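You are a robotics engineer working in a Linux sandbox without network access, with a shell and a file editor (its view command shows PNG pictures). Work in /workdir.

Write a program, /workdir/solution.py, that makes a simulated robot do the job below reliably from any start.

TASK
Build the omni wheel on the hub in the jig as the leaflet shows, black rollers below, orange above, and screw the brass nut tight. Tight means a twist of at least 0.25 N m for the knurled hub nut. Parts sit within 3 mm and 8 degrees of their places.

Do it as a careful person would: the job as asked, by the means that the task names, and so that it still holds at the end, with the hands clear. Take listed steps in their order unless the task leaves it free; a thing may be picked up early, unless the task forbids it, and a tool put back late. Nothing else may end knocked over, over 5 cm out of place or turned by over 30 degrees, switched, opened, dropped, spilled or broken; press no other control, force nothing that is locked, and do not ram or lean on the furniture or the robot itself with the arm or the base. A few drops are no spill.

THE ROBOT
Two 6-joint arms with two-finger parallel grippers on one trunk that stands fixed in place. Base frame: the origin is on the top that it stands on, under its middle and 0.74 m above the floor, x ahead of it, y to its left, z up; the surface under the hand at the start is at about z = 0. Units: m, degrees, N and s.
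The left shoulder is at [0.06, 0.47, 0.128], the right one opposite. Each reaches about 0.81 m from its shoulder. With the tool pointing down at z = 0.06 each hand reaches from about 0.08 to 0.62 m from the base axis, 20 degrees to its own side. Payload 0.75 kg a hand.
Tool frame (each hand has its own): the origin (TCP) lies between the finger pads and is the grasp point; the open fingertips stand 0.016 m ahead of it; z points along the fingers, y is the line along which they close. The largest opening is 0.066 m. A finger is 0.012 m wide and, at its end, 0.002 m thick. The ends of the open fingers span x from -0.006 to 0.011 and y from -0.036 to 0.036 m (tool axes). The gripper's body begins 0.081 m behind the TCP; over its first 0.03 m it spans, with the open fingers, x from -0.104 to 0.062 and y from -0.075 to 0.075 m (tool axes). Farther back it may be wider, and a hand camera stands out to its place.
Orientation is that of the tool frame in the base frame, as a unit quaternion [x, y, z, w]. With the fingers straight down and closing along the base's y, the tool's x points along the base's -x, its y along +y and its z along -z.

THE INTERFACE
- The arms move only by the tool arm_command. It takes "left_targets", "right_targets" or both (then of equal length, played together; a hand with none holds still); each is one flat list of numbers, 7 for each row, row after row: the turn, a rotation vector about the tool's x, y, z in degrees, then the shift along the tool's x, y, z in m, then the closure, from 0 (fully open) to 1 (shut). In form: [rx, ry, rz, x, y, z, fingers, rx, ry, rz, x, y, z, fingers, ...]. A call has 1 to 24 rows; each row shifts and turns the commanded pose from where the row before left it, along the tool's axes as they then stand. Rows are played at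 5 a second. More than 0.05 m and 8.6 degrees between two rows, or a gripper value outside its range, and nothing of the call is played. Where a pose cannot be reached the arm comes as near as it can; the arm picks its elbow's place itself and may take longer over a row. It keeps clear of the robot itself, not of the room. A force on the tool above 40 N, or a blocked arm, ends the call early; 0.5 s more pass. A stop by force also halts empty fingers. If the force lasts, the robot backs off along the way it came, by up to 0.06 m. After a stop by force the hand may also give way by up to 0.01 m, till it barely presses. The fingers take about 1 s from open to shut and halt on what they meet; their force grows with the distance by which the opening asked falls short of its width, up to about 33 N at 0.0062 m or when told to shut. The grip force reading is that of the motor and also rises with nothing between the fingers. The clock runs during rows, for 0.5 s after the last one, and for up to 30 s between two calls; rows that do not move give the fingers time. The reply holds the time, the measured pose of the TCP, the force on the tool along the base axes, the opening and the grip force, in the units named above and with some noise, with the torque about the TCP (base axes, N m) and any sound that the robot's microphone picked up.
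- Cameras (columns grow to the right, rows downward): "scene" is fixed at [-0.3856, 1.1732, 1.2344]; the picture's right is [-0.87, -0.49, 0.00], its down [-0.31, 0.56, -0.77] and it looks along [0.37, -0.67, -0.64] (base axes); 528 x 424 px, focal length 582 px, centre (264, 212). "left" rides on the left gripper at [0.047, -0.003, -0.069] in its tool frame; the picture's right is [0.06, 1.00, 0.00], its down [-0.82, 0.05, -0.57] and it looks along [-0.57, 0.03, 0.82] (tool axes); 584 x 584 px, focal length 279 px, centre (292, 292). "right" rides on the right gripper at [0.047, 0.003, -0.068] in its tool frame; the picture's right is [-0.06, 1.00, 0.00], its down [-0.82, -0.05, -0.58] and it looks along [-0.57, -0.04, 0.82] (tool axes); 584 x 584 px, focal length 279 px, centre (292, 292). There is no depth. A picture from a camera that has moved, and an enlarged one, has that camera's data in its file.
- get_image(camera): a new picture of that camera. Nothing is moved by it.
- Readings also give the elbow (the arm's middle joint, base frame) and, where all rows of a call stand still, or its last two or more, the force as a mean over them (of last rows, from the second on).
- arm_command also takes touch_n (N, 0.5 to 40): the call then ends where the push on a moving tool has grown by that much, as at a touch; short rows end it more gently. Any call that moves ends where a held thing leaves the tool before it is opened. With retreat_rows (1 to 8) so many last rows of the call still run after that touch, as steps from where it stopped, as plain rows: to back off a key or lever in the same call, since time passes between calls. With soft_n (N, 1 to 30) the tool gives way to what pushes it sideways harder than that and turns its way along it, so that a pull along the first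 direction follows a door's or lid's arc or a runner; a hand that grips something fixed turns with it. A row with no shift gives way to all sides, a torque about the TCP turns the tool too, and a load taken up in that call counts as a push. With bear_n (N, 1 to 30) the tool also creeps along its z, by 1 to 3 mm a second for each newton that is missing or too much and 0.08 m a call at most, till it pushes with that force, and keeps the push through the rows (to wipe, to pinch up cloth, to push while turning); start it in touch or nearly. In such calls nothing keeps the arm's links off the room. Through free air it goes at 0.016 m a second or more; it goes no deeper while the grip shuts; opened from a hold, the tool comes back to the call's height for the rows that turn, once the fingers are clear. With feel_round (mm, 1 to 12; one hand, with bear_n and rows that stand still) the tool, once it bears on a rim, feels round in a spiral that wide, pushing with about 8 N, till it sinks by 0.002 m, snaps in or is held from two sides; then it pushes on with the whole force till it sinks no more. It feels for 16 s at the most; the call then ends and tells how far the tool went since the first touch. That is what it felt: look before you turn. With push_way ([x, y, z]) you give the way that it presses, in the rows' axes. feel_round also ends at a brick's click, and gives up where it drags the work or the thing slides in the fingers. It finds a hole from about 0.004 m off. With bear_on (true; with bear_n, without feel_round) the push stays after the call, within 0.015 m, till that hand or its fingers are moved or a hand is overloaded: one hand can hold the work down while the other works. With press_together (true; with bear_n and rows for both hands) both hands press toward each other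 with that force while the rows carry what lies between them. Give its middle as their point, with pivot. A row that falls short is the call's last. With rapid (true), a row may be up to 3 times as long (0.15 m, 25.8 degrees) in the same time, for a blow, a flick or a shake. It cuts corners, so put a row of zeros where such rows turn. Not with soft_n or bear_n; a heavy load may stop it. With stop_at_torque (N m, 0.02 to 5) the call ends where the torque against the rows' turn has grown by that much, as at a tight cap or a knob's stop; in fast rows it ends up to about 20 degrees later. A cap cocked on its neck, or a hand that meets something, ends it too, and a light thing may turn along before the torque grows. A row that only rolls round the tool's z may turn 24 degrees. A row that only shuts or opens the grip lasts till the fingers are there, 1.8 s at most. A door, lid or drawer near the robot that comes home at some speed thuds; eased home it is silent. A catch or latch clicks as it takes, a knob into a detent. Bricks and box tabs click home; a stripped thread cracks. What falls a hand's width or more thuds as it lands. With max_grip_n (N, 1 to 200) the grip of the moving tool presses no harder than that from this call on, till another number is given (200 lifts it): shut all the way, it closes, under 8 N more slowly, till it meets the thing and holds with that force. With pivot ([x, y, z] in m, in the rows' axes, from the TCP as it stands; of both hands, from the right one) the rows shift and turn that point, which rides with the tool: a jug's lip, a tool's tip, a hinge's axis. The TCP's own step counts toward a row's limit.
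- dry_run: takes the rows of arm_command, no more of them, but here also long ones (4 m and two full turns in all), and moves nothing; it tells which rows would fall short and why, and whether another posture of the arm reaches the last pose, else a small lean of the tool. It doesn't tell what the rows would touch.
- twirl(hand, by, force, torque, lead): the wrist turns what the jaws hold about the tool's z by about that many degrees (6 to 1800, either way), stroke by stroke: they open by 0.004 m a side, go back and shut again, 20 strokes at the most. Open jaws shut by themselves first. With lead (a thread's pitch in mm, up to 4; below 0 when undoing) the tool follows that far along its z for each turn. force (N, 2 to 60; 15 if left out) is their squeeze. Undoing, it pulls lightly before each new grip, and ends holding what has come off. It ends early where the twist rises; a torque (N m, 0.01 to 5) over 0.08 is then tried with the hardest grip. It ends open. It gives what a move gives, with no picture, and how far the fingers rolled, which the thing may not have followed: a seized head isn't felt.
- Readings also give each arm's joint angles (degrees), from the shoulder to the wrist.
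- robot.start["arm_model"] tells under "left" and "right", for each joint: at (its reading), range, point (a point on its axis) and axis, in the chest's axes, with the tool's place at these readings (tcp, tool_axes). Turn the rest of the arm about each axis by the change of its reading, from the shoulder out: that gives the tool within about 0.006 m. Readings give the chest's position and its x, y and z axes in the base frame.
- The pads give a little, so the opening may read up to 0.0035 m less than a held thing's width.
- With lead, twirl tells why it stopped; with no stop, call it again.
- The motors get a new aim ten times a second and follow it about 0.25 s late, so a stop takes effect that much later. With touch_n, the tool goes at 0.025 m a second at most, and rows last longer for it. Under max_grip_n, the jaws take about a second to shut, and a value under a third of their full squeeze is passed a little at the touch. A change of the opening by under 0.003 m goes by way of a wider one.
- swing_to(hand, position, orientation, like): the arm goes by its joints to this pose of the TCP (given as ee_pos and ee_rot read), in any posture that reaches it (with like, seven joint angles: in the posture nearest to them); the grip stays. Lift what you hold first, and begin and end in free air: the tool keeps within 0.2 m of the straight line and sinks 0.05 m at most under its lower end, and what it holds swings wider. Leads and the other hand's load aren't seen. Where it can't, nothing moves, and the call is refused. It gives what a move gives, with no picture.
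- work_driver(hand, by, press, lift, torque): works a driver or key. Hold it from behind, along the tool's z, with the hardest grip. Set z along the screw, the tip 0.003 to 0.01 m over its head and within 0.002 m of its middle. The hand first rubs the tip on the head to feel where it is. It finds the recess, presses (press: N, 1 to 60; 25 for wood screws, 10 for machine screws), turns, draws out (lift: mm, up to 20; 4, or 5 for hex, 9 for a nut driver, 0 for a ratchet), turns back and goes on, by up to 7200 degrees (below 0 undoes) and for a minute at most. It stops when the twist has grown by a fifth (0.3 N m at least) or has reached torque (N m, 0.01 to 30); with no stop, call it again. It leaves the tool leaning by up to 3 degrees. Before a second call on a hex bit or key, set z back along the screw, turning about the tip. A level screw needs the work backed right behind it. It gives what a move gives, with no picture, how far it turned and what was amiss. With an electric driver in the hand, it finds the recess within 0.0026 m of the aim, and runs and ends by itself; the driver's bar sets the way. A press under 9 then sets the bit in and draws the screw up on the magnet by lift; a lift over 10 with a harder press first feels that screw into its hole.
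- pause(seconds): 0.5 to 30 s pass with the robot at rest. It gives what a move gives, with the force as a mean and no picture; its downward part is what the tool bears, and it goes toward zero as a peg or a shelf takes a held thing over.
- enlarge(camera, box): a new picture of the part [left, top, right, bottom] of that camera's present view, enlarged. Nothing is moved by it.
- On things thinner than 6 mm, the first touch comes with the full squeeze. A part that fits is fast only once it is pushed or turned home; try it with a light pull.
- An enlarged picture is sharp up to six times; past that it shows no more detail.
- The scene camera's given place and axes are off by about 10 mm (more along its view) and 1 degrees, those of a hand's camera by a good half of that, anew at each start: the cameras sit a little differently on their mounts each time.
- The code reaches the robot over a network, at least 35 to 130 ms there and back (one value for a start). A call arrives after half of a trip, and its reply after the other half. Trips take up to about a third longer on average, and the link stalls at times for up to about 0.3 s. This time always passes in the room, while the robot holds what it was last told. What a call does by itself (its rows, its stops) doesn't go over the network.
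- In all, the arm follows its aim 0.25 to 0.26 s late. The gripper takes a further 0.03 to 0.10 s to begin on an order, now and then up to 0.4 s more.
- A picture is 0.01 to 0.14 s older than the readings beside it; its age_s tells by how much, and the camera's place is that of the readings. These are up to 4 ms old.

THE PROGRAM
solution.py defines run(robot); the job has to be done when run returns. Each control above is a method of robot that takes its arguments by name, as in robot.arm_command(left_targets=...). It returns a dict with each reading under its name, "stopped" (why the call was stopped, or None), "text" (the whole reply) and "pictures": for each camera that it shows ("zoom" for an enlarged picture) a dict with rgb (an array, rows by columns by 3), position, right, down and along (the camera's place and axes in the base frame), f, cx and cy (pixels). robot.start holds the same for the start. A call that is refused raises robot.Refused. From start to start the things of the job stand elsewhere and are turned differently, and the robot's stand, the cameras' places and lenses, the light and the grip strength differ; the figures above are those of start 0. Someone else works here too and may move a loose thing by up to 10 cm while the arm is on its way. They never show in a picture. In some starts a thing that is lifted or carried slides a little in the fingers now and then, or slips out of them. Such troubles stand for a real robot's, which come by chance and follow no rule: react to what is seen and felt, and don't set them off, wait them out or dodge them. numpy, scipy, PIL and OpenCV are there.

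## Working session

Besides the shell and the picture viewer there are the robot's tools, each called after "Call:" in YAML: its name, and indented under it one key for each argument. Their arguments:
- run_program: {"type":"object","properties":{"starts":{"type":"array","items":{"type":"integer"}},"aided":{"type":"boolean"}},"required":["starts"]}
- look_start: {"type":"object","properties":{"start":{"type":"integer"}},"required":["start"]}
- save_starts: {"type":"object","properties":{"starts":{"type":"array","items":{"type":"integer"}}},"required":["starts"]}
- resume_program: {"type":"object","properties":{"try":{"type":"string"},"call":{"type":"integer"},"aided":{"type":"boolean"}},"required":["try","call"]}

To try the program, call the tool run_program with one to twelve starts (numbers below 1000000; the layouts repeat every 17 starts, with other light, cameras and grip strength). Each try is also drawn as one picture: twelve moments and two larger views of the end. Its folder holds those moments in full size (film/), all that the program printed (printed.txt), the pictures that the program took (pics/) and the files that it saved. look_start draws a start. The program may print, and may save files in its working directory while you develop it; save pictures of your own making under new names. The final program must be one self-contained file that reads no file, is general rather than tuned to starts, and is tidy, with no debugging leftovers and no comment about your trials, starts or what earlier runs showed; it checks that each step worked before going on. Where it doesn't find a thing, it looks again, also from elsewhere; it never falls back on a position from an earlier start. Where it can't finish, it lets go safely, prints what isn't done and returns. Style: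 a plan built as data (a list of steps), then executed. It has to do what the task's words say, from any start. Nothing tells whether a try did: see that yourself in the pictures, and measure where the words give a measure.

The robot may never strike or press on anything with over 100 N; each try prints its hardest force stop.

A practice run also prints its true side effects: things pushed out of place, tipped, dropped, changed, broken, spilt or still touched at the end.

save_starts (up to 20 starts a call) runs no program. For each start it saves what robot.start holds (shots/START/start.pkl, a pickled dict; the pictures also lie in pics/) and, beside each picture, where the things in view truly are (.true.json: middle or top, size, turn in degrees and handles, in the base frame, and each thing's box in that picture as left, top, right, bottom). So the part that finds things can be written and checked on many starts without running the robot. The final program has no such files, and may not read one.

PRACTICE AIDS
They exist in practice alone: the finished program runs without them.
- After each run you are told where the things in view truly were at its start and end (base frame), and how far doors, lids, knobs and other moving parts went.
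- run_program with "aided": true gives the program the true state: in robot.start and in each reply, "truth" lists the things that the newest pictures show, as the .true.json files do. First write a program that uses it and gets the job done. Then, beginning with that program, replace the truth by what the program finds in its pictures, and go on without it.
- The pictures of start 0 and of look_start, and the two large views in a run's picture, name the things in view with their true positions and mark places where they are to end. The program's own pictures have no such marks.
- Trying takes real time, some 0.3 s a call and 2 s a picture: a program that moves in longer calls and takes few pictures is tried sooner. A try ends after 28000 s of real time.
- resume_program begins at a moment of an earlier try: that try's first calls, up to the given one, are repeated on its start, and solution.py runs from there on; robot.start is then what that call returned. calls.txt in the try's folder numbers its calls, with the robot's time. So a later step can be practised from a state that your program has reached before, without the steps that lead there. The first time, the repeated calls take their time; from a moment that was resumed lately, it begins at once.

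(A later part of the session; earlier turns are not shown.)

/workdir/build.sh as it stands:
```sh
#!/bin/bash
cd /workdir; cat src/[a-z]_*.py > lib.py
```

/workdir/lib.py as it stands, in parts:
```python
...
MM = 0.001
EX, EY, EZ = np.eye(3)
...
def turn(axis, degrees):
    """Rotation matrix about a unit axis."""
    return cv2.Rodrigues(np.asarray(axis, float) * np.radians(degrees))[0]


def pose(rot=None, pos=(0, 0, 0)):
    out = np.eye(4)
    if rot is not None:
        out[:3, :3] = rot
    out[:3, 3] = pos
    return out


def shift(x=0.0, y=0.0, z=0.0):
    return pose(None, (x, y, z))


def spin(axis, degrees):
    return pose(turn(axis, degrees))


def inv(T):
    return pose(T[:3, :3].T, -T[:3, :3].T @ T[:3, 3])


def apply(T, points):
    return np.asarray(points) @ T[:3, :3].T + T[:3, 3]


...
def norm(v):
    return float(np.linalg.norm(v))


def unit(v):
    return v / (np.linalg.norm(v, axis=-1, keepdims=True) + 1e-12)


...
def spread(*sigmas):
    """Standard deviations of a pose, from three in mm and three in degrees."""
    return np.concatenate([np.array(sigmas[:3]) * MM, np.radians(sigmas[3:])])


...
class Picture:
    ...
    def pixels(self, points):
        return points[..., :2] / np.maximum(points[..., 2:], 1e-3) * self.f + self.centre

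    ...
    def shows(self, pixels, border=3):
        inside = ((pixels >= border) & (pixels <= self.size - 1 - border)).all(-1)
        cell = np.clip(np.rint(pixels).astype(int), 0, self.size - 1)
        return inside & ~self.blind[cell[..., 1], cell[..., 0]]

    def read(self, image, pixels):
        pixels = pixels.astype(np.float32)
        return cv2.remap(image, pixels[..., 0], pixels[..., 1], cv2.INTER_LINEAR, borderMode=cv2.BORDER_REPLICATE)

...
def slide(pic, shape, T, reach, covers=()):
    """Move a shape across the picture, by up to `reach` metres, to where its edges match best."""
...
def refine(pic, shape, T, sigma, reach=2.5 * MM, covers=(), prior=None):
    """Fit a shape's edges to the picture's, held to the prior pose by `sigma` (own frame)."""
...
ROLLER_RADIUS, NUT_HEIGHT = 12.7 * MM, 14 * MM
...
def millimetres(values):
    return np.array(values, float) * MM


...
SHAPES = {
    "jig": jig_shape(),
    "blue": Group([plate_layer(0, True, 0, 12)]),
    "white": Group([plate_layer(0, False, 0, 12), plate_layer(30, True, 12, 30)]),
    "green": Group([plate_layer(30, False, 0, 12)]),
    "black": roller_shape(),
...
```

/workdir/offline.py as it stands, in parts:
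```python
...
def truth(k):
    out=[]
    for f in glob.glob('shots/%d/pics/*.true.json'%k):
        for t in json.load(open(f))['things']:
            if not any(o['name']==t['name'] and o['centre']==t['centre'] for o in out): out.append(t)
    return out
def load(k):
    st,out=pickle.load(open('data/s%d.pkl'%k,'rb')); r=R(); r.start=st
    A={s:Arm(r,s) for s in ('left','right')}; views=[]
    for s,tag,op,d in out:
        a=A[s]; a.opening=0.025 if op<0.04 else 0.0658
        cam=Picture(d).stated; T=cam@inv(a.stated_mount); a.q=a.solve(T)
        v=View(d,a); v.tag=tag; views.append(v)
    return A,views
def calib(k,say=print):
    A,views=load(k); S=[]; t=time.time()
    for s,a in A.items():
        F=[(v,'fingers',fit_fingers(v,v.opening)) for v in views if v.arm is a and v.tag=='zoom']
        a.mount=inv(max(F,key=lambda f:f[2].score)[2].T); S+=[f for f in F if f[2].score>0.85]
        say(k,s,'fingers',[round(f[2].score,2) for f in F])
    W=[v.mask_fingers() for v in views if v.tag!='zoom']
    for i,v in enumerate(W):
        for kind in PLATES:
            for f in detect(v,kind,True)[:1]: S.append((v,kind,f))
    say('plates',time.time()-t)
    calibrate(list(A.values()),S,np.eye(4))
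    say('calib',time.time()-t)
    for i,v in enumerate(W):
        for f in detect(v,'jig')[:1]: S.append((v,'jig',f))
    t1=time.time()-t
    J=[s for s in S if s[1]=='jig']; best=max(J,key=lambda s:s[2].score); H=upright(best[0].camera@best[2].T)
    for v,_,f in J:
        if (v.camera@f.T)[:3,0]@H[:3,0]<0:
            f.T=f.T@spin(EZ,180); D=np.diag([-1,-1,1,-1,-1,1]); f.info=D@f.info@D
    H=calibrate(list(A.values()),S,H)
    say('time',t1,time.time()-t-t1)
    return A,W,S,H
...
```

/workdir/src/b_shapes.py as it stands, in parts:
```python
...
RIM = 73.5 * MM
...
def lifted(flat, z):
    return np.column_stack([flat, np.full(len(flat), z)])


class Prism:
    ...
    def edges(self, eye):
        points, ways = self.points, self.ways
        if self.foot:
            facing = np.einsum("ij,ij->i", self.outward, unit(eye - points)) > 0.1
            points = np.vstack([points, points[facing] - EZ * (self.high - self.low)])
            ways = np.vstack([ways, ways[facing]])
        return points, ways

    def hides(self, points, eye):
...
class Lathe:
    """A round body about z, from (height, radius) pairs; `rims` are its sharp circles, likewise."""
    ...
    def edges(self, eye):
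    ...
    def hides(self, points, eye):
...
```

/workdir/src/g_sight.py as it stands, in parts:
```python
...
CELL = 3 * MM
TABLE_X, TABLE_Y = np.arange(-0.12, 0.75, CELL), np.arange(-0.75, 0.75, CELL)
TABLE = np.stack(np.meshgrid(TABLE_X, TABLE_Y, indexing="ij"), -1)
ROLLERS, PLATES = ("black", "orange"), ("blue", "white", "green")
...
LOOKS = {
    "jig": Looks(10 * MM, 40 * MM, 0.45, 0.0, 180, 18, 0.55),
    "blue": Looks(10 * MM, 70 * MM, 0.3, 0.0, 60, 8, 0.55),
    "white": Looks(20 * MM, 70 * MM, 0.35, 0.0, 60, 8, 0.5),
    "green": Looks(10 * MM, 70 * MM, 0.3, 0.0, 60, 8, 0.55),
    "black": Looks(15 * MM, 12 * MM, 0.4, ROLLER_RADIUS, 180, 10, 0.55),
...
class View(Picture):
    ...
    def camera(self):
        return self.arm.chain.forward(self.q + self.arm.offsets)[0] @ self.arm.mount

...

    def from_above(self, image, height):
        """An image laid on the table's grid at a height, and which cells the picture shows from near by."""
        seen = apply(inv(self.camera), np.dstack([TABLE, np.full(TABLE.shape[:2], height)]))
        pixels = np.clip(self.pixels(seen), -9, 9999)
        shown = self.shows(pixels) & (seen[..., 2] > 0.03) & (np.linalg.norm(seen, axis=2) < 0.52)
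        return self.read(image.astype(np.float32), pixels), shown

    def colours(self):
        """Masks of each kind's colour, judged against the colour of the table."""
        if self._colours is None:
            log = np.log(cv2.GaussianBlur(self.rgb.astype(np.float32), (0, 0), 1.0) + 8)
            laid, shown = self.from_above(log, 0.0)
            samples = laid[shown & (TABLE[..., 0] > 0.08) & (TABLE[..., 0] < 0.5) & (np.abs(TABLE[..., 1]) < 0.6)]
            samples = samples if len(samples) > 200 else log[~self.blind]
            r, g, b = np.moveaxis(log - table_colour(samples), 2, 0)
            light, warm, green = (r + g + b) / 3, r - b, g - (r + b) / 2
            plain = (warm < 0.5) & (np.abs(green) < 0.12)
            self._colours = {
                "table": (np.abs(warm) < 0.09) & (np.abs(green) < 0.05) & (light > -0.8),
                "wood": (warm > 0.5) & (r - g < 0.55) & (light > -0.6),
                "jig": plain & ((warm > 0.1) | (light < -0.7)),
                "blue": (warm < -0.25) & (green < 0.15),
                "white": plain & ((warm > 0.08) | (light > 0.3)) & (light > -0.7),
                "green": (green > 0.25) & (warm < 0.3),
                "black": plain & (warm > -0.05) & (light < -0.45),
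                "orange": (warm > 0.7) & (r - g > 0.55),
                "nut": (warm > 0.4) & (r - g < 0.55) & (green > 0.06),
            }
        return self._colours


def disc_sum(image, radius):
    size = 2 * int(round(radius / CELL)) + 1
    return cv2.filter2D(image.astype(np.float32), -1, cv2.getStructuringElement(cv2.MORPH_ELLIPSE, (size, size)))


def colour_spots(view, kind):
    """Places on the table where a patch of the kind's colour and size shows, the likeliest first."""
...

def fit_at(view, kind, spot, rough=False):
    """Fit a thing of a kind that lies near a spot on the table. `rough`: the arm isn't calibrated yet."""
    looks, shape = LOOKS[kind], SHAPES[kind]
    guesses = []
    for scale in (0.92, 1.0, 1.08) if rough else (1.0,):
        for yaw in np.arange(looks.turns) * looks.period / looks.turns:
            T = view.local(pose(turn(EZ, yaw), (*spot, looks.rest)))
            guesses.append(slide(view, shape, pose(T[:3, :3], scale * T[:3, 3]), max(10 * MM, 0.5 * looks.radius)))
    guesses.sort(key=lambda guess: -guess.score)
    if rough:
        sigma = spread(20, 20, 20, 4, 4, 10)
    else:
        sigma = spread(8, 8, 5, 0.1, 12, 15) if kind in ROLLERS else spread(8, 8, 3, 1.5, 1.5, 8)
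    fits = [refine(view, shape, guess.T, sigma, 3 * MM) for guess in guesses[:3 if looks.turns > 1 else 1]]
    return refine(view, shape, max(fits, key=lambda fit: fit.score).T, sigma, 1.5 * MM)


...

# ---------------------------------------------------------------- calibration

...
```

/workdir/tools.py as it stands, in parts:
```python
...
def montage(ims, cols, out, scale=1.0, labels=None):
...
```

View /workdir/tmp/m1.png

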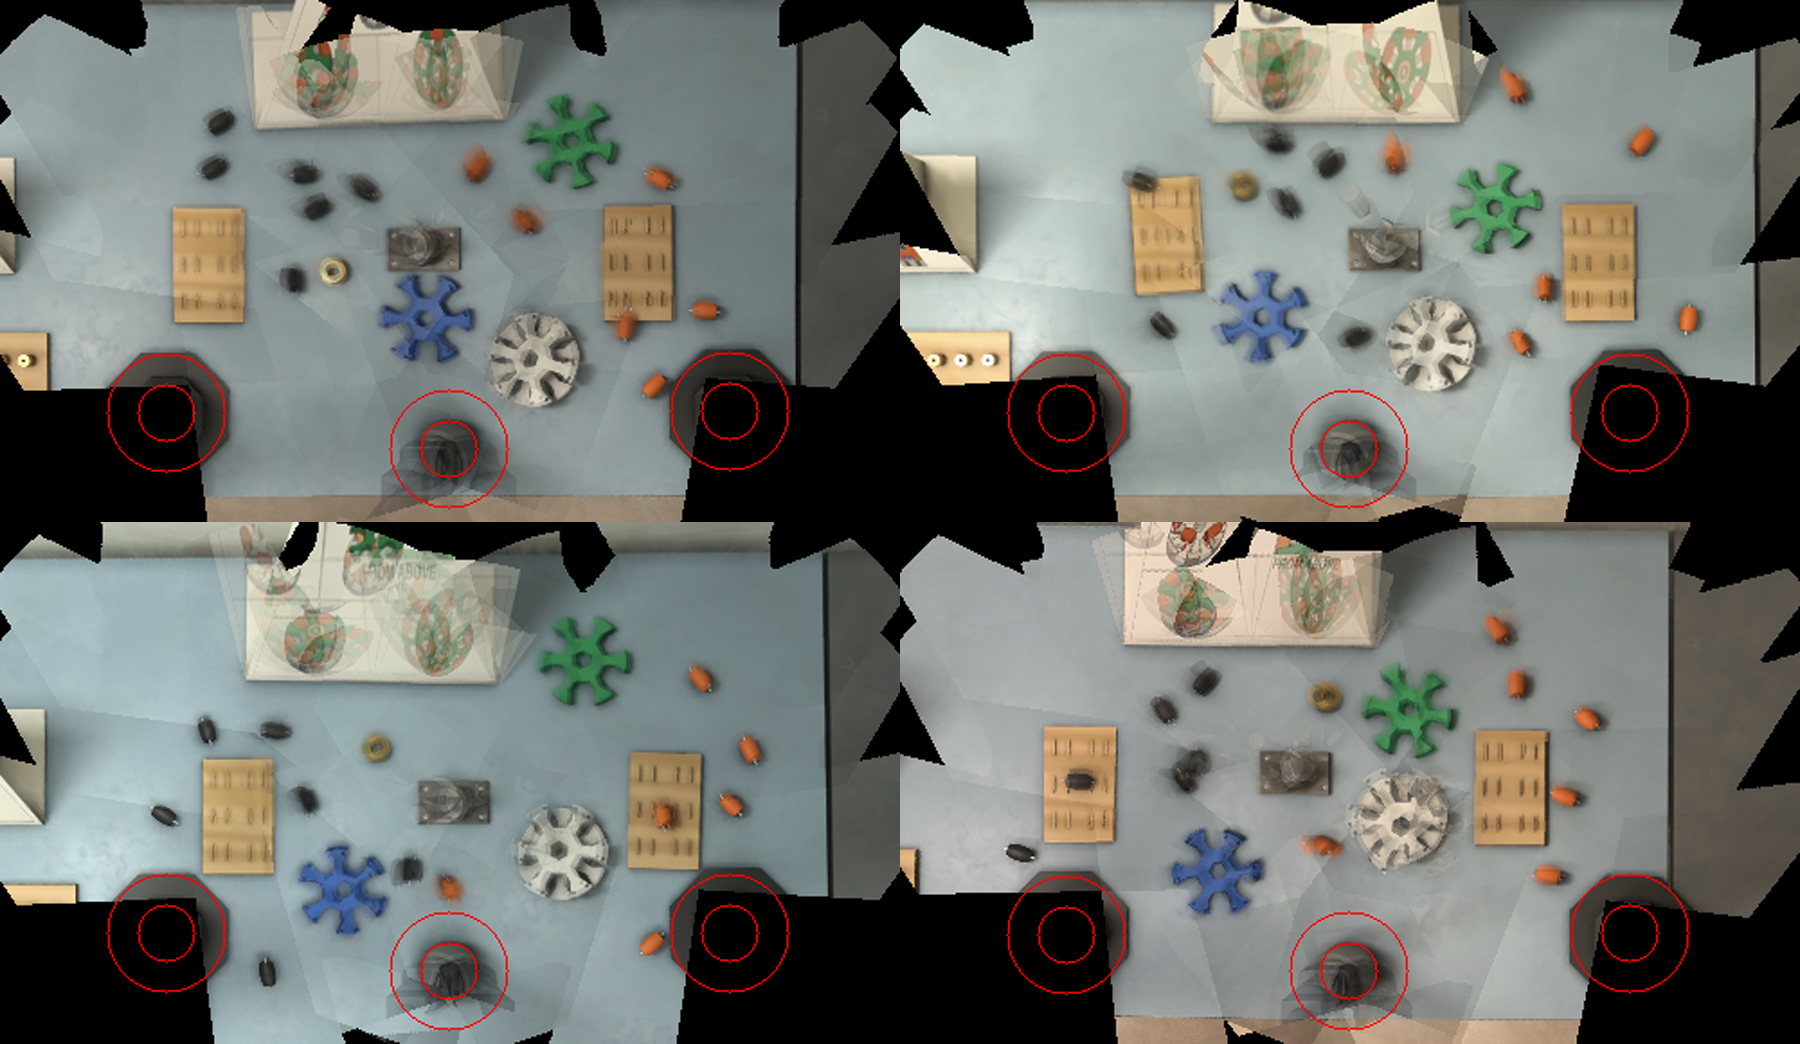

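```bash
cd /workdir && python - <<'E'
s=open('src/g_sight.py').read()
a=s.index('def fit_at('); b=s.index('# ---------------------------------------------------------------- calibration')
new='''def lying_spread(kind):
    return spread(8, 8, 4, 0.1, 12, 15) if kind in ROLLERS else spread(8, 8, 3, 1.5, 1.5, 8)


def fit_at(view, kind, spot, rough=False, floor=0.0):
    """Fit a thing of a kind that lies near a spot on the table. `rough`: the arm isn't calibrated yet."""
    looks, shape = LOOKS[kind], SHAPES[kind]
    guesses = []
    for scale in (0.92, 1.0, 1.08) if rough else (1.0,):
        for yaw in np.arange(looks.turns) * looks.period / looks.turns:
            T = view.local(pose(turn(EZ, yaw), (*spot, floor + looks.rest)))
            guesses.append(slide(view, shape, pose(T[:3, :3], scale * T[:3, 3]), max(10 * MM, 0.5 * looks.radius)))
    guesses.sort(key=lambda guess: -guess.score)
    sigma = spread(20, 20, 20, 4, 4, 10) if rough else lying_spread(kind)
    fits = [refine(view, shape, guess.T, sigma, 3 * MM) for guess in guesses[:3 if looks.turns > 1 else 1]]
    return refine(view, shape, max(fits, key=lambda fit: fit.score).T, sigma, 1.5 * MM)


def fit_again(view, shape, T, sigma, reach, covers=()):
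    """Fit a shape that is expected at T in the camera's frame, give or take `reach`."""
    guesses = T, slide(view, shape, T, reach, covers).T
    fits = [refine(view, shape, guess, sigma, 2 * MM, covers, T) for guess in guesses]
    return refine(view, shape, max(fits, key=lambda fit: fit.score).T, sigma, 1 * MM, covers, T)


def in_view(view, kind, T, covers=()):
    """The share of a thing's edges that lies in the picture and clear of the fingers and the covers."""
    points = SHAPES[kind].edges(inv(T)[:3, 3])[0]
    seen = apply(T, points[::len(points) // 60 + 1])
    shown = view.shows(view.pixels(seen)) & (seen[:, 2] > 0.02)
    for cover, place in covers:
        shown &= ~cover.hides(apply(inv(place), seen), inv(place)[:3, 3])
    return float(shown.mean())


def detect(view, kind, rough=False):
    """The best fit of a plate or the jig in a view, or None."""
    fits = [fit_at(view, kind, spot, rough) for spot in colour_spots(view, kind)[:2]]
    fits = [fit for fit in fits if fit.score > LOOKS[kind].score and in_view(view, kind, fit.T) > 0.6]
    return max(fits, key=lambda fit: fit.score, default=None)


'''
s=s[:a]+new+s[b:]
open('src/g_sight.py','w').write(s)
E
cat > src/h_world.py <<'E'


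# ---------------------------------------------------------------- what stands on the table

SKINS = {kind: shape.skin() for kind, shape in SHAPES.items()}
LOOSE_KINDS = (*PLATES, *ROLLERS, "nut")
BOARD_TOP, JIG_FOOT_TOP = 8.3 * MM, 5.6 * MM


@dataclass(eq=False)
class Thing:
    kind: str
    T: np.ndarray
    score: float = 1.0
    seen_from: float = 1.0
    failures: int = 0

    @property
    def place(self):
        return self.T[:3, 3]


def cell_of(point):
    return tuple(int(np.clip(round((v - axis[0]) / CELL), 0, len(axis) - 1)) for v, axis in zip(point, (TABLE_X, TABLE_Y)))


def large_patches(mask, area):
    mask = cv2.morphologyEx(mask.astype(np.uint8), cv2.MORPH_OPEN, np.ones((5, 5), np.uint8))
    count, labels, stats, _ = cv2.connectedComponentsWithStats(mask)
    return [labels == k for k in range(1, count) if stats[k, cv2.CC_STAT_AREA] * CELL ** 2 > area]


def column(centre, profile):
    return Lathe(millimetres(profile), []).skin()[::3] + (centre[0], centre[1], 0.0)


def cylinder_gap(points, radius, low, high):
    return np.maximum(np.hypot(points[:, 0], points[:, 1]) - radius, np.maximum(low - points[:, 2], points[:, 2] - high))


class World:
    """The loose parts, the parts that are built in (the jig first), and everything else that is in the way."""

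    def __init__(self, jig, views, arms):
        self.loose, self.built = [], [Thing("jig", jig)]
        self.map_table(views, arms)
        for view in views:
            self.note(view)

    @property
    def hub(self):
        return self.built[0].T

    def map_table(self, views, arms):
        """Where the table is bare, and points on the boards, the leaflets, the post and the arms' feet."""
        names = ("table", "wood", *PLATES)
        votes, seen = np.zeros((*TABLE.shape[:2], len(names))), np.zeros(TABLE.shape[:2])
        for view in views:
            laid, shown = view.from_above(np.dstack([view.colours()[name] for name in names]), 0.0)
            votes += laid * shown[..., None]
            seen += shown
        share = dict(zip(names, np.moveaxis(votes, 2, 0) / np.maximum(seen, 1)))
        self.board, self.barred = np.zeros((2, *seen.shape), bool)
        for patch in large_patches(share["wood"] > 0.5, 0.004):
            self.board |= patch
        height = np.where(self.board, 12 * MM, 0.0)
        ahead = (TABLE[..., 0] > self.hub[0, 3] + 0.1) | (np.abs(TABLE[..., 1]) > 0.55)
        for patch in large_patches(ahead & (share["table"] < 0.15) & (share["white"] > 0.5), 0.004):
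            behind = np.maximum.accumulate(patch, axis=0)
            if patch.any(0).sum() * CELL > 0.08:
                self.barred |= behind
                height = np.maximum(height, np.minimum(np.cumsum(behind, axis=0) * CELL * 2.1, 0.27))
        points = [np.dstack([TABLE, height])[::2, ::2][(height > 0)[::2, ::2]]]
        rim = self.barred & ~cv2.erode(self.barred.astype(np.uint8), np.ones((3, 3), np.uint8)).astype(bool)
        points += [lifted(TABLE[rim & (height > z)], z) for z in np.arange(0, 0.27, 0.015)]
        points.append(column((0, 0), [(0, 55), (60, 55), (80, 35), (450, 35)]))
        points += [column(arm.chain.shoulder, [(0, 108), (20, 108), (25, 75), (170, 75)]) for arm in arms]
        self.fixed = np.vstack(points)
        for centre, radius in [((0, 0), 0.06)] + [(arm.chain.shoulder[:2], 0.1) for arm in arms]:
            self.barred |= np.linalg.norm(TABLE - centre, axis=2) < radius
        self.barred |= np.abs(TABLE[..., 1]) > 0.68
        self.ground = cv2.morphologyEx(np.uint8(share["table"] > 0.3), cv2.MORPH_CLOSE, np.ones((55, 55), np.uint8)) > 0

    def floor(self, spot):
        """The height of what lies flat on the table at a spot."""
        if (np.abs(apply(inv(self.hub), (*spot[:2], 0))[:2]) < (0.06, 0.035)).all():
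            return JIG_FOOT_TOP
        return BOARD_TOP if self.board[cell_of(spot)] else 0.0

    def obstacles(self, near, without=None):
        things = [thing for thing in self.loose + self.built if thing is not without]
        points = np.vstack([self.fixed] + [apply(thing.T, SKINS[thing.kind]) for thing in things])
        return points if near is None else points[np.linalg.norm(points[:, :2] - near[:2], axis=1) < 0.22]

    def of_kind(self, kind):
        return [thing for thing in self.loose if thing.kind == kind]

    def note(self, view):
        """Bring the loose parts up to date from a wide view."""
        eye = view.camera[:3, 3]
        built = [(SHAPES[thing.kind], view.local(thing.T)) for thing in self.built]
        for thing in list(self.loose):
            T, distance = view.local(thing.T), norm(thing.place - eye)
            if distance < max(thing.seen_from, 0.28) and in_view(view, thing.kind, T, built) > 0.7:
                fit = fit_again(view, SHAPES[thing.kind], T, lying_spread(thing.kind), 10 * MM, built)
                if fit.score > LOOKS[thing.kind].score:
                    thing.T, thing.score, thing.seen_from = view.camera @ fit.T, fit.score, distance
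                else:
                    self.loose.remove(thing)
        for kind in LOOSE_KINDS:
            if sum(thing.kind == kind for thing in self.built) < (6 if kind in ROLLERS else 1):
                for spot in colour_spots(view, kind):
                    self.consider(view, kind, spot, built)

    def consider(self, view, kind, spot, built):
        """Add what shows at a spot to the loose parts, if it is new and fits well."""
        eye, looks = view.camera[:3, 3], LOOKS[kind]

        def known(place, apart):
            return any(norm(np.cross(unit(place - eye), thing.place - eye)) < apart for thing in self.of_kind(kind))

        if self.barred[cell_of(spot)] or known(np.array([*spot, looks.height]), looks.radius + 4 * MM):
            return
        if in_view(view, kind, view.local(shift(*spot, looks.rest)), built) < 0.6:
            return
        fit = fit_at(view, kind, spot, floor=self.floor(spot))
        T = view.camera @ fit.T
        on_plate = any(norm(thing.place[:2] - T[:2, 3]) < RIM for thing in self.loose if thing.kind in PLATES)
        if fit.score < looks.score + (0.25 if on_plate else 0.1) or known(T[:3, 3], 1.4 * looks.radius):
            return
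        if in_view(view, kind, fit.T, built) > 0.6 and not self.barred[cell_of(T[:2, 3])]:
            self.loose.append(Thing(kind, T, fit.score, norm(T[:3, 3] - eye)))


# ---------------------------------------------------------------- room for the hand

HAND_BOXES = millimetres([[(-117, -81, -230), (75, 81, -73)], [(22, -28, -110), (75, 28, -55)]])
FINGER = millimetres([(-78, -30, 30, 40), (-55, -26, 25, 28), (-45, -25, 23, 26), (-33, -19, 21, 25),
                      (-12, -11.1, 14.3, 13.6), (15.5, -1.2, 8.8, 1.4)])


def hand_gap(T, opening, points):
    """How far the hand stays from the points and from the table."""
    local = apply(inv(T), points)
    x, side, z = local[:, 0], np.abs(local[:, 1]) - opening / 2, local[:, 2]
    low, high, thick = (np.interp(z, FINGER[:, 0], FINGER[:, k]) for k in (1, 2, 3))
    gaps = [np.maximum.reduce([low - x, x - high, -side, side - thick, z - FINGER[-1, 0], FINGER[0, 0] - z])]
    gaps += [np.maximum(low - local, local - high).max(1) for low, high in HAND_BOXES]
    tips = apply(T, [(x, y * (opening / 2 + FINGER[-1, 3]), FINGER[-1, 0]) for x in FINGER[-1, 1:3] for y in (1, -1)])
    return float(min(np.min(gaps, initial=1.0), tips[:, 2].min()))


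def load_gap(kind, T, points):
    """How far a part at T stays from the points and from the table."""
    skin = SKINS[kind]
    if kind in ROLLERS:
        gaps = cylinder_gap(apply(inv(T @ spin(EY, 90)), points), ROLLER_RADIUS, skin[:, 0].min(), skin[:, 0].max())
    else:
        gaps = cylinder_gap(apply(inv(T), points), np.hypot(skin[:, 0], skin[:, 1]).max(), 0.0, skin[:, 2].max())
    return float(min(np.min(gaps, initial=1.0), apply(T, skin)[:, 2].min()))
E
./build.sh; sed -i 's/for f in detect(v,kind,True)\[:1\]: S.append((v,kind,f))/f=detect(v,kind,True); S+=[(v,kind,f)] if f else []/; s/for f in detect(v,.jig.)\[:1\]: S.append((v,.jig.,f))/f=detect(v,"jig"); S+=[(v,"jig",f)] if f else []/' offline.py
cat > t22.py <<'E'
from offline import *
import sys
NAME={'slotted plate':'blue','middle plate':'white','cover plate':'green','knurled hub nut':'nut','hex hub':'jig'}
def mapim(w):
    im=np.zeros(TABLE.shape[:2]+(3,),np.uint8); im[w.ground]=(90,110,120); im[w.board]=(200,150,60); im[w.barred]=im[w.barred]//2+np.uint8((100,0,0))
    for p in w.fixed[np.argsort(w.fixed[:,2])]: im[cell_of(p)]=(255,255-min(255,p[2]*900),255)
    for t in w.loose+w.built:
        for p in apply(t.T,SKINS[t.kind]): im[cell_of(p)]={'blue':(0,0,255),'white':(255,255,255),'green':(0,255,0),'black':(0,0,0),'orange':(255,100,0),'nut':(255,255,0),'jig':(150,150,150)}[t.kind]
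    return np.ascontiguousarray(im[::-1,::-1])
if __name__=='__main__':
  for k in map(int,sys.argv[1:]):
    A,W,S,H=pickle.load(open('tmp/cal%d.pkl'%k,'rb')); t=time.time()
    w=World(H,W,list(A.values())); t=time.time()-t
    pickle.dump((A,w),open('tmp/world%d.pkl'%k,'wb'))
    tr=truth(k); line=[]
    for th in w.loose:
        c=apply(th.T,(0,0,{'blue':.006,'green':.006,'white':.015,'nut':.007}.get(th.kind,0)))
        d=min((c-np.array(o['centre']) for o in tr if NAME.get(o['name'],'r')==(th.kind if th.kind not in ROLLERS else 'r')),key=norm,default=np.ones(3)*9)
        if norm(d)>0.005 or th.score<0.7: line.append('%s %.2f @%.2f %s err %s'%(th.kind,th.score,th.seen_from,th.place[:2],np.round(d*1000)))
    print(k,'%.0fs'%t,len(w.fixed),[len(w.of_kind(x)) for x in LOOSE_KINDS],'; '.join(line))
E
(python t22.py 0 1 2 3 4 5 6 7 8 > tmp/a.txt 2>&1 &  python t22.py 9 10 11 12 13 14 15 16 > tmp/b.txt 2>&1; wait); cat tmp/a.txt tmp/b.txt
```

```text
0 43s 16653 [1, 1, 1, 6, 6, 1] black 0.59 @0.29 [0.28 0.26] err [ 2.  3. -5.]; black 0.76 @0.31 [0.46 0.39] err [ 1.  1. -5.]; black 0.78 @0.31 [0.4  0.22] err [ 2.  1. -5.]; black 0.85 @0.32 [0.45 0.24] err [ 3.  3. -4.]; black 0.81 @0.31 [0.43 0.14] err [ 5.  2. -3.]; orange 0.83 @0.31 [ 0.38 -0.13] err [ 3.  5. -2.]; orange 0.78 @0.32 [ 0.47 -0.05] err [ 8.  1. -3.]; orange 0.89 @0.30 [ 0.23 -0.43] err [4. 5. 0.]; orange 0.83 @0.29 [ 0.45 -0.35] err [3. 4. 0.]
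1 42s 18457 [1, 1, 1, 6, 6, 1] black 0.82 @0.30 [0.43 0.46] err [-1. -3. -5.]; black 0.80 @0.31 [0.26 0.43] err [-0. -3. -7.]; nut 0.85 @0.31 [0.42 0.38] err [-2. -5. -2.]; orange 0.89 @0.26 [0.2  0.04] err [-5. -2. -1.]; orange 0.81 @0.32 [0.12 0.02] err [-6. -5. -6.]; white 0.89 @0.34 [ 0.16 -0.14] err [-7. -2.  0.]; black 0.89 @0.30 [0.42 0.23] err [-2. -5. -4.]; black 0.75 @0.27 [0.39 0.08] err [-4. -6. -4.]; green 0.87 @0.34 [ 0.37 -0.11] err [-7. -4.  0.]; orange 0.89 @0.31 [ 0.03 -0.2 ] err [-7. -0. -2.]; orange 0.82 @0.31 [ 0.43 -0.27] err [-8. -4. -2.]; orange 0.88 @0.31 [ 0.23 -0.47] err [-10.  -2.  -2.]; orange 0.81 @0.33 [ 0.4  -0.39] err [-8. -3. -4.]
2 43s 15450 [1, 1, 1, 8, 6, 1] black 0.80 @0.33 [0.21 0.31] err [ 5. -0. -7.]; black 0.73 @0.29 [0.44 0.34] err [ 3. -4. -5.]; black 0.83 @0.31 [ 0.19 -0.02] err [-1. -7. -7.]; nut 0.75 @0.31 [0.44 0.17] err [ 4. -2. -3.]; black 0.90 @0.29 [0.41 0.1 ] err [ 5. -0. -7.]; black 0.85 @0.35 [0.51 0.13] err [ 9.  6. -2.]; black 0.81 @0.30 [0.47 0.03] err [ 4. -3. -7.]; orange 0.83 @0.31 [ 0.48 -0.08] err [ 6. -2. -1.]; orange 0.86 @0.31 [ 0.21 -0.56] err [ 5.  2. -3.]; orange 0.80 @0.34 [ 0.27 -0.33] err [ 2.  6. -1.]; orange 0.80 @0.31 [ 0.51 -0.49] err [ 6.  2. -3.]; black 0.81 @0.36 [ 0.59 -0.28] err [3. 4. 3.]; black 0.81 @0.30 [ 0.51 -0.49] err [ 6.  2. -1.]; orange 0.84 @0.37 [ 0.59 -0.28] err [ 6.  6. -2.]
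3 36s 16088 [1, 1, 1, 6, 6, 1] black 0.89 @0.37 [0.41 0.59] err [-2.  4. -4.]; orange 0.83 @0.30 [ 0.45 -0.36] err [ 5.  3. -1.]
4 34s 14952 [1, 1, 1, 6, 6, 1] black 0.70 @0.30 [0.26 0.5 ] err [-2.  6. -5.]; black 0.65 @0.31 [0.39 0.42] err [-0.  3. -5.]; black 0.83 @0.31 [0.28 0.3 ] err [-1.  2. -7.]; black 0.81 @0.33 [0.54 0.34] err [-2.  5. -2.]; nut 0.80 @0.32 [0.43 0.14] err [ 5.  2. -3.]; black 0.79 @0.33 [0.49 0.26] err [ 6.  4. -9.]; orange 0.76 @0.38 [ 0.57 -0.25] err [ 5.  4. -1.]; orange 0.92 @0.32 [ 0.52 -0.45] err [ 5.  3. -0.]; orange 0.67 @0.30 [ 0.21 -0.44] err [ 4.  2. -1.]; orange 0.84 @0.33 [ 0.3  -0.52] err [ 5.  2. -1.]
5 39s 15464 [1, 1, 1, 7, 6, 1] black 0.75 @0.33 [0.29 0.55] err [ 0. -0. -6.]; black 0.78 @0.34 [0.33 0.31] err [ 1. -7. -8.]; black 0.81 @0.31 [0.4  0.23] err [-0. -4. -5.]; black 0.92 @0.32 [0.07 0.33] err [-1. -2. -6.]; black 0.88 @0.29 [0.39 0.14] err [ 2. -3. -5.]; black 0.79 @0.34 [ 0.55 -0.3 ] err [-4.  1. -5.]; orange 0.88 @0.32 [ 0.39 -0.34] err [-4.  0. -4.]; orange 0.87 @0.29 [ 0.29 -0.42] err [-5.  0. -4.]; orange 0.86 @0.32 [ 0.23 -0.38] err [-5.  2. -4.]; orange 0.81 @0.35 [ 0.55 -0.3 ] err [-3.  1. -6.]
6 38s 15066 [1, 1, 1, 6, 6, 1] black 0.87 @0.31 [0.27 0.47] err [ 6. -1. -3.]; black 0.83 @0.30 [0.5  0.41] err [ 7. -3. -4.]; black 0.79 @0.32 [0.24 0.34] err [ 5. -2. -6.]; black 0.80 @0.31 [0.07 0.25] err [ 4.  1. -5.]; black 0.92 @0.31 [0.48 0.3 ] err [ 5. -5. -3.]; nut 0.84 @0.34 [0.47 0.04] err [ 4. -2. -3.]
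7 32s 16555 [1, 1, 1, 6, 6, 1] black 0.84 @0.34 [0.29 0.24] err [ 3.  1. -4.]; black 0.82 @0.32 [0.4 0.4] err [ 3.  2. -6.]; black 0.80 @0.31 [-0.   0.3] err [-1.  1. -5.]; green 0.90 @0.36 [ 0.51 -0.23] err [5. 6. 0.]; orange 0.78 @0.33 [ 0.25 -0.36] err [ 8.  3. -3.]; orange 0.80 @0.31 [ 0.48 -0.42] err [10.  6. -4.]; orange 0.85 @0.33 [ 0.36 -0.5 ] err [11.  2. -4.]; orange 0.84 @0.33 [ 0.27 -0.47] err [11.  2. -3.]; orange 0.90 @0.31 [ 0.05 -0.34] err [ 5. -1. -2.]
8 34s 14655 [1, 1, 1, 6, 6, 1] black 0.90 @0.29 [0.42 0.46] err [-0. -0. -5.]; black 0.78 @0.32 [0.23 0.26] err [ 0. -2. -6.]; black 0.83 @0.32 [0.22 0.36] err [-1. -1. -7.]; blue 0.91 @0.30 [0.17 0.09] err [-5. -1.  0.]; black 0.86 @0.31 [0.44 0.14] err [ 1. -2. -6.]; nut 0.78 @0.27 [0.33 0.12] err [-3. -4. -2.]; black 0.79 @0.29 [0.44 0.05] err [-2. -3. -6.]; orange 0.77 @0.34 [ 0.28 -0.23] err [-1.  0. -5.]; orange 0.87 @0.33 [ 0.38 -0.1 ] err [-4.  1. -5.]; orange 0.87 @0.32 [ 0.26 -0.5 ] err [-4. -2. -3.]; orange 0.83 @0.30 [ 0.44 -0.48] err [-3. -2. -4.]; orange 0.78 @0.28 [ 0.3  -0.13] err [-4. -4. -4.]
9 40s 14813 [1, 1, 1, 7, 6, 1] black 0.89 @0.30 [0.45 0.41] err [-2.  2. -5.]; black 0.74 @0.31 [0.26 0.48] err [-4.  4. -4.]; black 0.89 @0.32 [0.18 0.49] err [-5.  4. -4.]; nut 0.86 @0.34 [0.39 0.48] err [-2.  4. -4.]; black 0.83 @0.24 [0.2  0.03] err [-6. -0. -0.]
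10 49s 16102 [1, 1, 1, 6, 6, 1] black 0.86 @0.35 [0.25 0.62] err [-8.  3. -6.]; black 0.80 @0.31 [0.46 0.36] err [-7.  0. -5.]; blue 0.92 @0.31 [0.18 0.26] err [-8.  2. -1.]; white 0.81 @0.30 [0.15 0.05] err [-7.  4.  1.]; black 0.77 @0.33 [0.34 0.32] err [-7. -3. -7.]; orange 0.82 @0.31 [ 0.19 -0.16] err [-6.  5. -3.]; nut 0.84 @0.30 [0.42 0.22] err [-6.  3. -2.]; black 0.90 @0.32 [0.46 0.29] err [-6.  2. -4.]; black 0.90 @0.27 [0.37 0.15] err [-4.  1. -4.]; green 0.91 @0.35 [ 0.49 -0.1 ] err [-7.  3. -0.]; orange 0.82 @0.30 [ 0.09 -0.19] err [-6.  4. -2.]; orange 0.73 @0.34 [ 0.51 -0.23] err [-4.  3. -4.]; orange 0.87 @0.30 [ 0.35 -0.4 ] err [-8.  2. -1.]; orange 0.89 @0.31 [ 0.44 -0.3 ] err [-6.  3. -1.]; orange 0.85 @0.31 [ 0.12 -0.31] err [-6.  4. -3.]; black 0.69 @0.33 [ 0.5  -0.23] err [-7.  3. -0.]
11 49s 16824 [1, 1, 1, 6, 6, 1] black 0.91 @0.33 [0.3  0.29] err [ 1. -9. -3.]; black 0.77 @0.30 [0.43 0.37] err [  2. -10.  -4.]; black 0.82 @0.34 [0.52 0.53] err [ 7. -9. -4.]; black 0.81 @0.27 [0.2  0.04] err [-3. -3. -4.]; orange 0.86 @0.32 [ 0.11 -0.01] err [-2. -4. -4.]; blue 0.93 @0.31 [0.36 0.23] err [-1. -7.  0.]; white 0.87 @0.26 [ 0.27 -0.1 ] err [-5. -6.  0.]; black 0.93 @0.38 [0.44 0.58] err [ 8. -6. -4.]; orange 0.79 @0.33 [ 0.49 -0.06] err [ 0. -8. -1.]; orange 0.82 @0.28 [ 0.41 -0.04] err [-2. -8. -1.]; orange 0.87 @0.30 [ 0.03 -0.23] err [-3. -2. -4.]; green 0.86 @0.37 [ 0.56 -0.2 ] err [ -8. -10.   1.]; orange 0.86 @0.31 [ 0.17 -0.38] err [-11.  -4.  -6.]; orange 0.84 @0.30 [ 0.35 -0.39] err [-9. -6. -6.]
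12 34s 15929 [1, 1, 1, 6, 6, 1] black 0.90 @0.30 [0.22 0.49] err [-8.  2. -3.]; black 0.92 @0.29 [0.42 0.44] err [-7.  3. -3.]; black 0.77 @0.28 [0.38 0.27] err [-6.  2. -2.]; black 0.84 @0.33 [0.48 0.18] err [-3.  1. -4.]; orange 0.89 @0.32 [ 0.48 -0.49] err [ 3.  3. -4.]; orange 0.84 @0.36 [ 0.52 -0.28] err [ 1.  6. -4.]
13 37s 16309 [1, 1, 1, 6, 6, 1] black 0.79 @0.31 [0.2  0.55] err [ 5.  1. -2.]; black 0.82 @0.33 [0.31 0.28] err [ 1. -3. -4.]; black 0.81 @0.35 [0.35 0.25] err [ 2. -4. -4.]; black 0.89 @0.31 [0.43 0.31] err [ 3. -3. -3.]; black 0.83 @0.33 [0.48 0.24] err [ 3. -4. -4.]; orange 0.80 @0.37 [ 0.56 -0.25] err [-4. -3.  1.]
14 40s 16179 [1, 1, 1, 8, 6, 1] black 0.84 @0.29 [0.43 0.16] err [ 1.  2. -5.]; black 0.85 @0.31 [0.38 0.32] err [ 0. -3. -6.]; orange 0.82 @0.32 [ 0.45 -0.32] err [-3.  2. -4.]; orange 0.77 @0.32 [ 0.35 -0.36] err [-2.  2. -5.]; orange 0.75 @0.32 [ 0.28 -0.32] err [-4.  1. -3.]
15 36s 14593 [1, 1, 1, 6, 6, 1] black 0.78 @0.30 [0.24 0.45] err [ 8.  3. -1.]; black 0.85 @0.32 [0.4  0.48] err [12.  0. -7.]; black 0.86 @0.29 [0.47 0.41] err [ 9. -2. -5.]; black 0.80 @0.32 [0.21 0.29] err [10. -0. -3.]; black 0.79 @0.35 [0.4  0.29] err [ 8. -2. -6.]; blue 0.89 @0.29 [0.39 0.14] err [ 5. -3. -0.]; black 0.57 @0.31 [0.49 0.31] err [ 6. -3. -1.]; orange 0.88 @0.29 [ 0.47 -0.4 ] err [-3. -4. -2.]
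16 32s 14807 [1, 1, 1, 7, 6, 1] black 0.89 @0.30 [0.33 0.47] err [ 4. -0. -5.]; black 0.81 @0.30 [0.47 0.44] err [-26.  79.  -5.]; black 0.80 @0.31 [0.5  0.36] err [ 3. -3. -6.]; black 0.80 @0.35 [0.34 0.25] err [ 2. -4. -7.]; black 0.92 @0.30 [0.1  0.34] err [ 5. -0. -4.]; black 0.92 @0.32 [0.46 0.19] err [ 7. -3. -5.]; nut 0.86 @0.33 [0.47 0.25] err [ 4. -2. -3.]; orange 0.77 @0.31 [ 0.27 -0.4 ] err [-3.  2. -5.]; orange 0.79 @0.29 [ 0.42 -0.47] err [-5. -2. -1.]; orange 0.88 @0.30 [ 0.21 -0.47] err [-6.  1. -0.]; orange 0.82 @0.31 [ 0.12 -0.31] err [-4.  3. -4.]; black 0.79 @0.46 [ 0.6  -0.27] err [-4. -4.  4.]
```

```bash
cd /workdir && python -m cProfile -s cumtime t22.py 16 2>&1 | cut -c1-150 | sed -n 2,40p; nproc; python -c "import cv2;print(cv2.getNumThreads())"; env | grep -i thread
```

```text
         6892392 function calls (6875641 primitive calls) in 38.858 seconds

   Ordered by: cumulative time

   ncalls  tottime  percall  cumtime  percall filename:lineno(function)
    528/1    0.010    0.000   38.859   38.859 {built-in method builtins.exec}
        1    0.001    0.001   38.859   38.859 t22.py:1(<module>)
        1    0.000    0.000   37.399   37.399 lib.py:905(__init__)
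       20    0.006    0.000   35.337    1.767 lib.py:959(note)
      357    0.010    0.000   19.903    0.056 lib.py:976(consider)
      136    0.036    0.000   19.073    0.140 lib.py:779(fit_at)
      584    1.359    0.002   17.062    0.029 lib.py:367(refine)
     4720    0.334    0.000   11.420    0.002 lib.py:310(visible_edges)
      120    0.746    0.006   11.312    0.094 lib.py:760(colour_spots)
      720    0.012    0.000    6.570    0.009 lib.py:755(disc_sum)
      720    6.485    0.009    6.485    0.009 {filter2D}
     5196    0.119    0.000    6.378    0.001 lib.py:255(hides)
     1216    0.775    0.001    5.587    0.005 lib.py:346(slide)
    14150    3.302    0.000    5.003    0.000 lib.py:201(hides)
      160    0.108    0.001    4.165    0.026 lib.py:724(from_above)
     4721    0.151    0.000    4.020    0.001 lib.py:247(edges)
       24    0.001    0.000    3.920    0.163 lib.py:793(fit_again)
   115794    3.450    0.000    3.450    0.000 {method 'reduce' of 'numpy.ufunc' objects}
    12633    0.990    0.000    3.364    0.000 lib.py:188(edges)
    64683    0.891    0.000    2.899    0.000 _linalg.py:2623(norm)
       72    0.006    0.000    2.668    0.037 __init__.py:1(<module>)
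     3504    0.612    0.000    2.293    0.001 lib.py:325(edge_offsets)
        1    0.109    0.109    2.061    2.061 lib.py:915(map_table)
     8631    0.878    0.000    2.049    0.000 lib.py:288(shows)
     1216    0.657    0.001    1.853    0.002 lib.py:297(slopes)
    88118    1.524    0.000    1.546    0.000 lib.py:39(apply)
    11751    0.384    0.000    1.254    0.000 numeric.py:1556(cross)
    648/1    0.007    0.000    1.166    1.166 <frozen importlib._bootstrap>:1349(_find_and_load)
    646/1    0.005    0.000    1.166    1.166 <frozen importlib._bootstrap>:1304(_find_and_load_unlocked)
    618/1    0.004    0.000    1.166    1.166 <frozen importlib._bootstrap>:911(_load_unlocked)
    505/1    0.003    0.000    1.165    1.165 <frozen importlib._bootstrap_external>:1017(exec_module)
   1526/3    0.005    0.000    1.165    0.388 <frozen importlib._bootstrap>:480(_call_with_frames_removed)
      220    0.328    0.001    1.164    0.005 lib.py:731(colours)
        1    0.000    0.000    1.163    1.163 offline.py:1(<module>)
2
2
```

```bash
cd /workdir && python - <<'E'
s=open('src/g_sight.py').read()
a=s.index('    def from_above('); b=s.index('    def colours(')
s=s[:a]+'''    def from_above(self, image, height):
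        """An image laid on the table's grid at a height, and which cells the picture shows from near by."""
        back, eye = inv(self.camera), self.camera[:3, 3]
        lens = np.array([[self.f, 0, self.centre[0]], [0, self.f, self.centre[1]], [0, 0, 1]])
        plane = np.column_stack([back[:3, 1] * CELL, back[:3, 0] * CELL, apply(back, (*TABLE[0, 0], height))])
        laid, shown = (cv2.warpPerspective(layer.astype(np.float32), lens @ plane, TABLE.shape[1::-1],
                                           flags=cv2.INTER_LINEAR | cv2.WARP_INVERSE_MAP) for layer in (image, ~self.blind))
        x, y, z = TABLE_X[:, None] - eye[0], TABLE_Y[None] - eye[1], height - eye[2]
        ahead = x * back[2, 0] + y * back[2, 1] + z * back[2, 2]
        return laid, (shown > 0.99) & (ahead > 0.03) & (x * x + y * y + z * z < 0.5 ** 2)

'''+s[b:]
a=s.index('def disc_sum('); b=s.index('def lying_spread(')
s=s[:a]+'''def patch_sum(image, radius):
    size = 2 * int(round(0.88 * radius / CELL)) + 1
    return cv2.boxFilter(image.astype(np.float32), -1, (size, size), normalize=False)


def colour_spots(view, kind):
    """Places on the table where a patch of the kind's colour and size shows, the likeliest first."""
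    looks = LOOKS[kind]
    colour, shown = view.from_above(view.colours()[kind], looks.height)
    radii = looks.radius + millimetres([0, 14, 26])
    (inner, near, far), areas = ([patch_sum(layer, r) for r in radii] for layer in (colour * shown, shown))
    match = inner / max(areas[0].max(), 1) - (far - near) / np.maximum(areas[2] - areas[1], 1)
    spots = []
    while match.max() > looks.fill and len(spots) < (12 if kind in ROLLERS else 3):
        row, col = np.unravel_index(match.argmax(), match.shape)
        spots.append(TABLE[row, col])
        cv2.circle(match, (int(col), int(row)), int(1.6 * looks.radius / CELL), 0, -1)
    return spots


'''+s[b:]
s=s.replace('''def lying_spread(kind):
    return spread(8, 8, 4, 0.1, 12, 15) if kind in ROLLERS else spread(8, 8, 3, 1.5, 1.5, 8)
''','''def lying_spread(kind, T):
    """How far a part that lies on the table may be from its expected pose T in the camera's frame."""
    height = 4 if norm(T[:3, 3]) < 0.2 else 1
    return spread(8, 8, height, 0.1, 12, 15) if kind in ROLLERS else spread(8, 8, height, 1.5, 1.5, 8)


def has_colour(view, kind, T):
    """Whether a roller that was fitted at T is of its kind's colour. Other parts are told by their shapes."""
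    if kind not in ROLLERS:
        return True
    pixels = view.pixels(apply(T, SKINS[kind] * 0.55))
    pixels = pixels[view.shows(pixels)]
    return len(pixels) > 0 and view.read(view.colours()[kind].astype(np.float32), pixels[None]).mean() > 0.5
''')
s=s.replace("if rough else lying_spread(kind)","if rough else lying_spread(kind, guesses[0].T)")
open('src/g_sight.py','w').write(s)
s=open('src/h_world.py').read()
s=s.replace("SKINS = {kind: shape.skin() for kind, shape in SHAPES.items()}\n","")
s=s.replace("lying_spread(thing.kind)","lying_spread(thing.kind, T)")
s=s.replace("if fit.score > LOOKS[thing.kind].score:","if fit.score > LOOKS[thing.kind].score and has_colour(view, thing.kind, fit.T):")
s=s.replace("if in_view(view, kind, fit.T, built) > 0.6 and not self.barred[cell_of(T[:2, 3])]:","if in_view(view, kind, fit.T, built) > 0.6 and has_colour(view, kind, fit.T):")
s=s.replace('''            if sum(thing.kind == kind for thing in self.built) < (6 if kind in ROLLERS else 1):
''','''            if kind in ROLLERS or not any(thing.kind == kind and thing.score > 0.75 for thing in self.built + self.loose):
''')
open('src/h_world.py','w').write(s)
open('src/d_parts.py','a').write("SKINS = {kind: shape.skin() for kind, shape in SHAPES.items()}\n")
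E
./build.sh; sed -i 's/norm(d)>0.005 or th.score<0.7/norm(d)>0.014 or abs(d[2])>0.004 or th.score<0.7/' t22.py; export OMP_NUM_THREADS=1 OPENBLAS_NUM_THREADS=1
(python t22.py 0 1 2 3 4 5 6 7 8 > tmp/a.txt 2>&1 &  python t22.py 9 10 11 12 13 14 15 16 > tmp/b.txt 2>&1; wait); cat tmp/a.txt tmp/b.txt
python -c "
from t22 import *
montage([mapim(pickle.load(open('tmp/world%d.pkl'%k,'rb'))[1]) for k in range(16)],4,'tmp/m1.png',0.95,labels=range(17))"
```

```text
0 28s 16752 [1, 1, 1, 6, 6, 1] orange 0.65 @0.31 [ 0.2 -0.3] err [ 3.  1. -4.]
1 23s 18171 [1, 1, 1, 6, 6, 1] black 0.80 @0.31 [0.26 0.43] err [ 0. -3. -8.]
2 20s 15453 [1, 1, 1, 6, 6, 1] black 0.68 @0.32 [0.2  0.31] err [1. 0. 0.]; black 0.70 @0.29 [0.44 0.34] err [ 4. -5. -8.]; black 0.69 @0.30 [0.47 0.03] err [ 1. -1. -1.]
3 22s 16074 [1, 1, 1, 6, 6, 1] 
4 22s 14998 [1, 1, 1, 6, 5, 1] black 0.62 @0.31 [0.39 0.42] err [-2.  4. -3.]; black 0.83 @0.31 [0.28 0.3 ] err [-1.  1. -8.]; black 0.66 @0.29 [0.26 0.5 ] err [-2.  5. -0.]; black 0.67 @0.33 [0.48 0.26] err [0. 4. 0.]; orange 0.75 @0.32 [ 0.21 -0.37] err [ 4.  4. -6.]
5 23s 15460 [1, 1, 1, 6, 6, 1] black 0.69 @0.32 [0.29 0.54] err [ 0. -3. -1.]; black 0.75 @0.33 [0.33 0.31] err [  2.  -7. -10.]; black 0.92 @0.32 [0.07 0.33] err [-1. -2. -6.]; orange 0.82 @0.30 [ 0.2  -0.25] err [ 0.  1. -5.]
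6 21s 14690 [1, 1, 1, 6, 6, 1] black 0.73 @0.33 [0.24 0.34] err [  6.  -4. -11.]
7 20s 16526 [1, 1, 1, 6, 6, 1] orange 0.74 @0.33 [ 0.26 -0.36] err [10.  4. -7.]
8 18s 14687 [1, 1, 1, 6, 6, 1] black 0.82 @0.32 [0.22 0.36] err [-1. -0. -5.]; black 0.70 @0.28 [0.44 0.06] err [-5. -1.  2.]
9 24s 14932 [1, 1, 1, 6, 6, 1] orange 0.79 @0.29 [ 0.33 -0.36] err [ 0.  2. -4.]; orange 0.75 @0.32 [ 0.4  -0.34] err [ 2.  4. -7.]
10 23s 16072 [1, 1, 1, 6, 6, 1] black 0.83 @0.29 [0.41 0.43] err [-7.  1. -8.]
11 25s 16834 [1, 1, 1, 6, 6, 1] black 0.73 @0.30 [0.43 0.37] err [  3. -11.  -6.]
12 20s 15677 [1, 1, 1, 6, 6, 1] orange 0.67 @0.32 [ 0.35 -0.49] err [ 1.  2. -1.]
13 22s 16329 [1, 1, 1, 6, 6, 1] black 0.77 @0.29 [0.31 0.45] err [ 5. -1. -8.]
14 23s 16206 [1, 1, 1, 6, 6, 1] black 0.86 @0.31 [0.38 0.32] err [ 1. -4. -7.]; orange 0.57 @0.31 [ 0.37 -0.15] err [-3. -6. -9.]
15 22s 14942 [1, 1, 1, 6, 6, 1] black 0.69 @0.29 [0.47 0.41] err [ 8. -2.  1.]; black 0.80 @0.32 [0.21 0.29] err [11. -1. -5.]; orange 0.78 @0.30 [ 0.19 -0.18] err [ 3.  5. -8.]; orange 0.71 @0.28 [ 0.09 -0.25] err [-2.  4. -7.]
16 18s 14954 [1, 1, 1, 6, 6, 1] black 0.78 @0.29 [0.47 0.44] err [-27.  79.  -2.]; orange 0.74 @0.32 [ 0.27 -0.4 ] err [-2.  2. -9.]
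```

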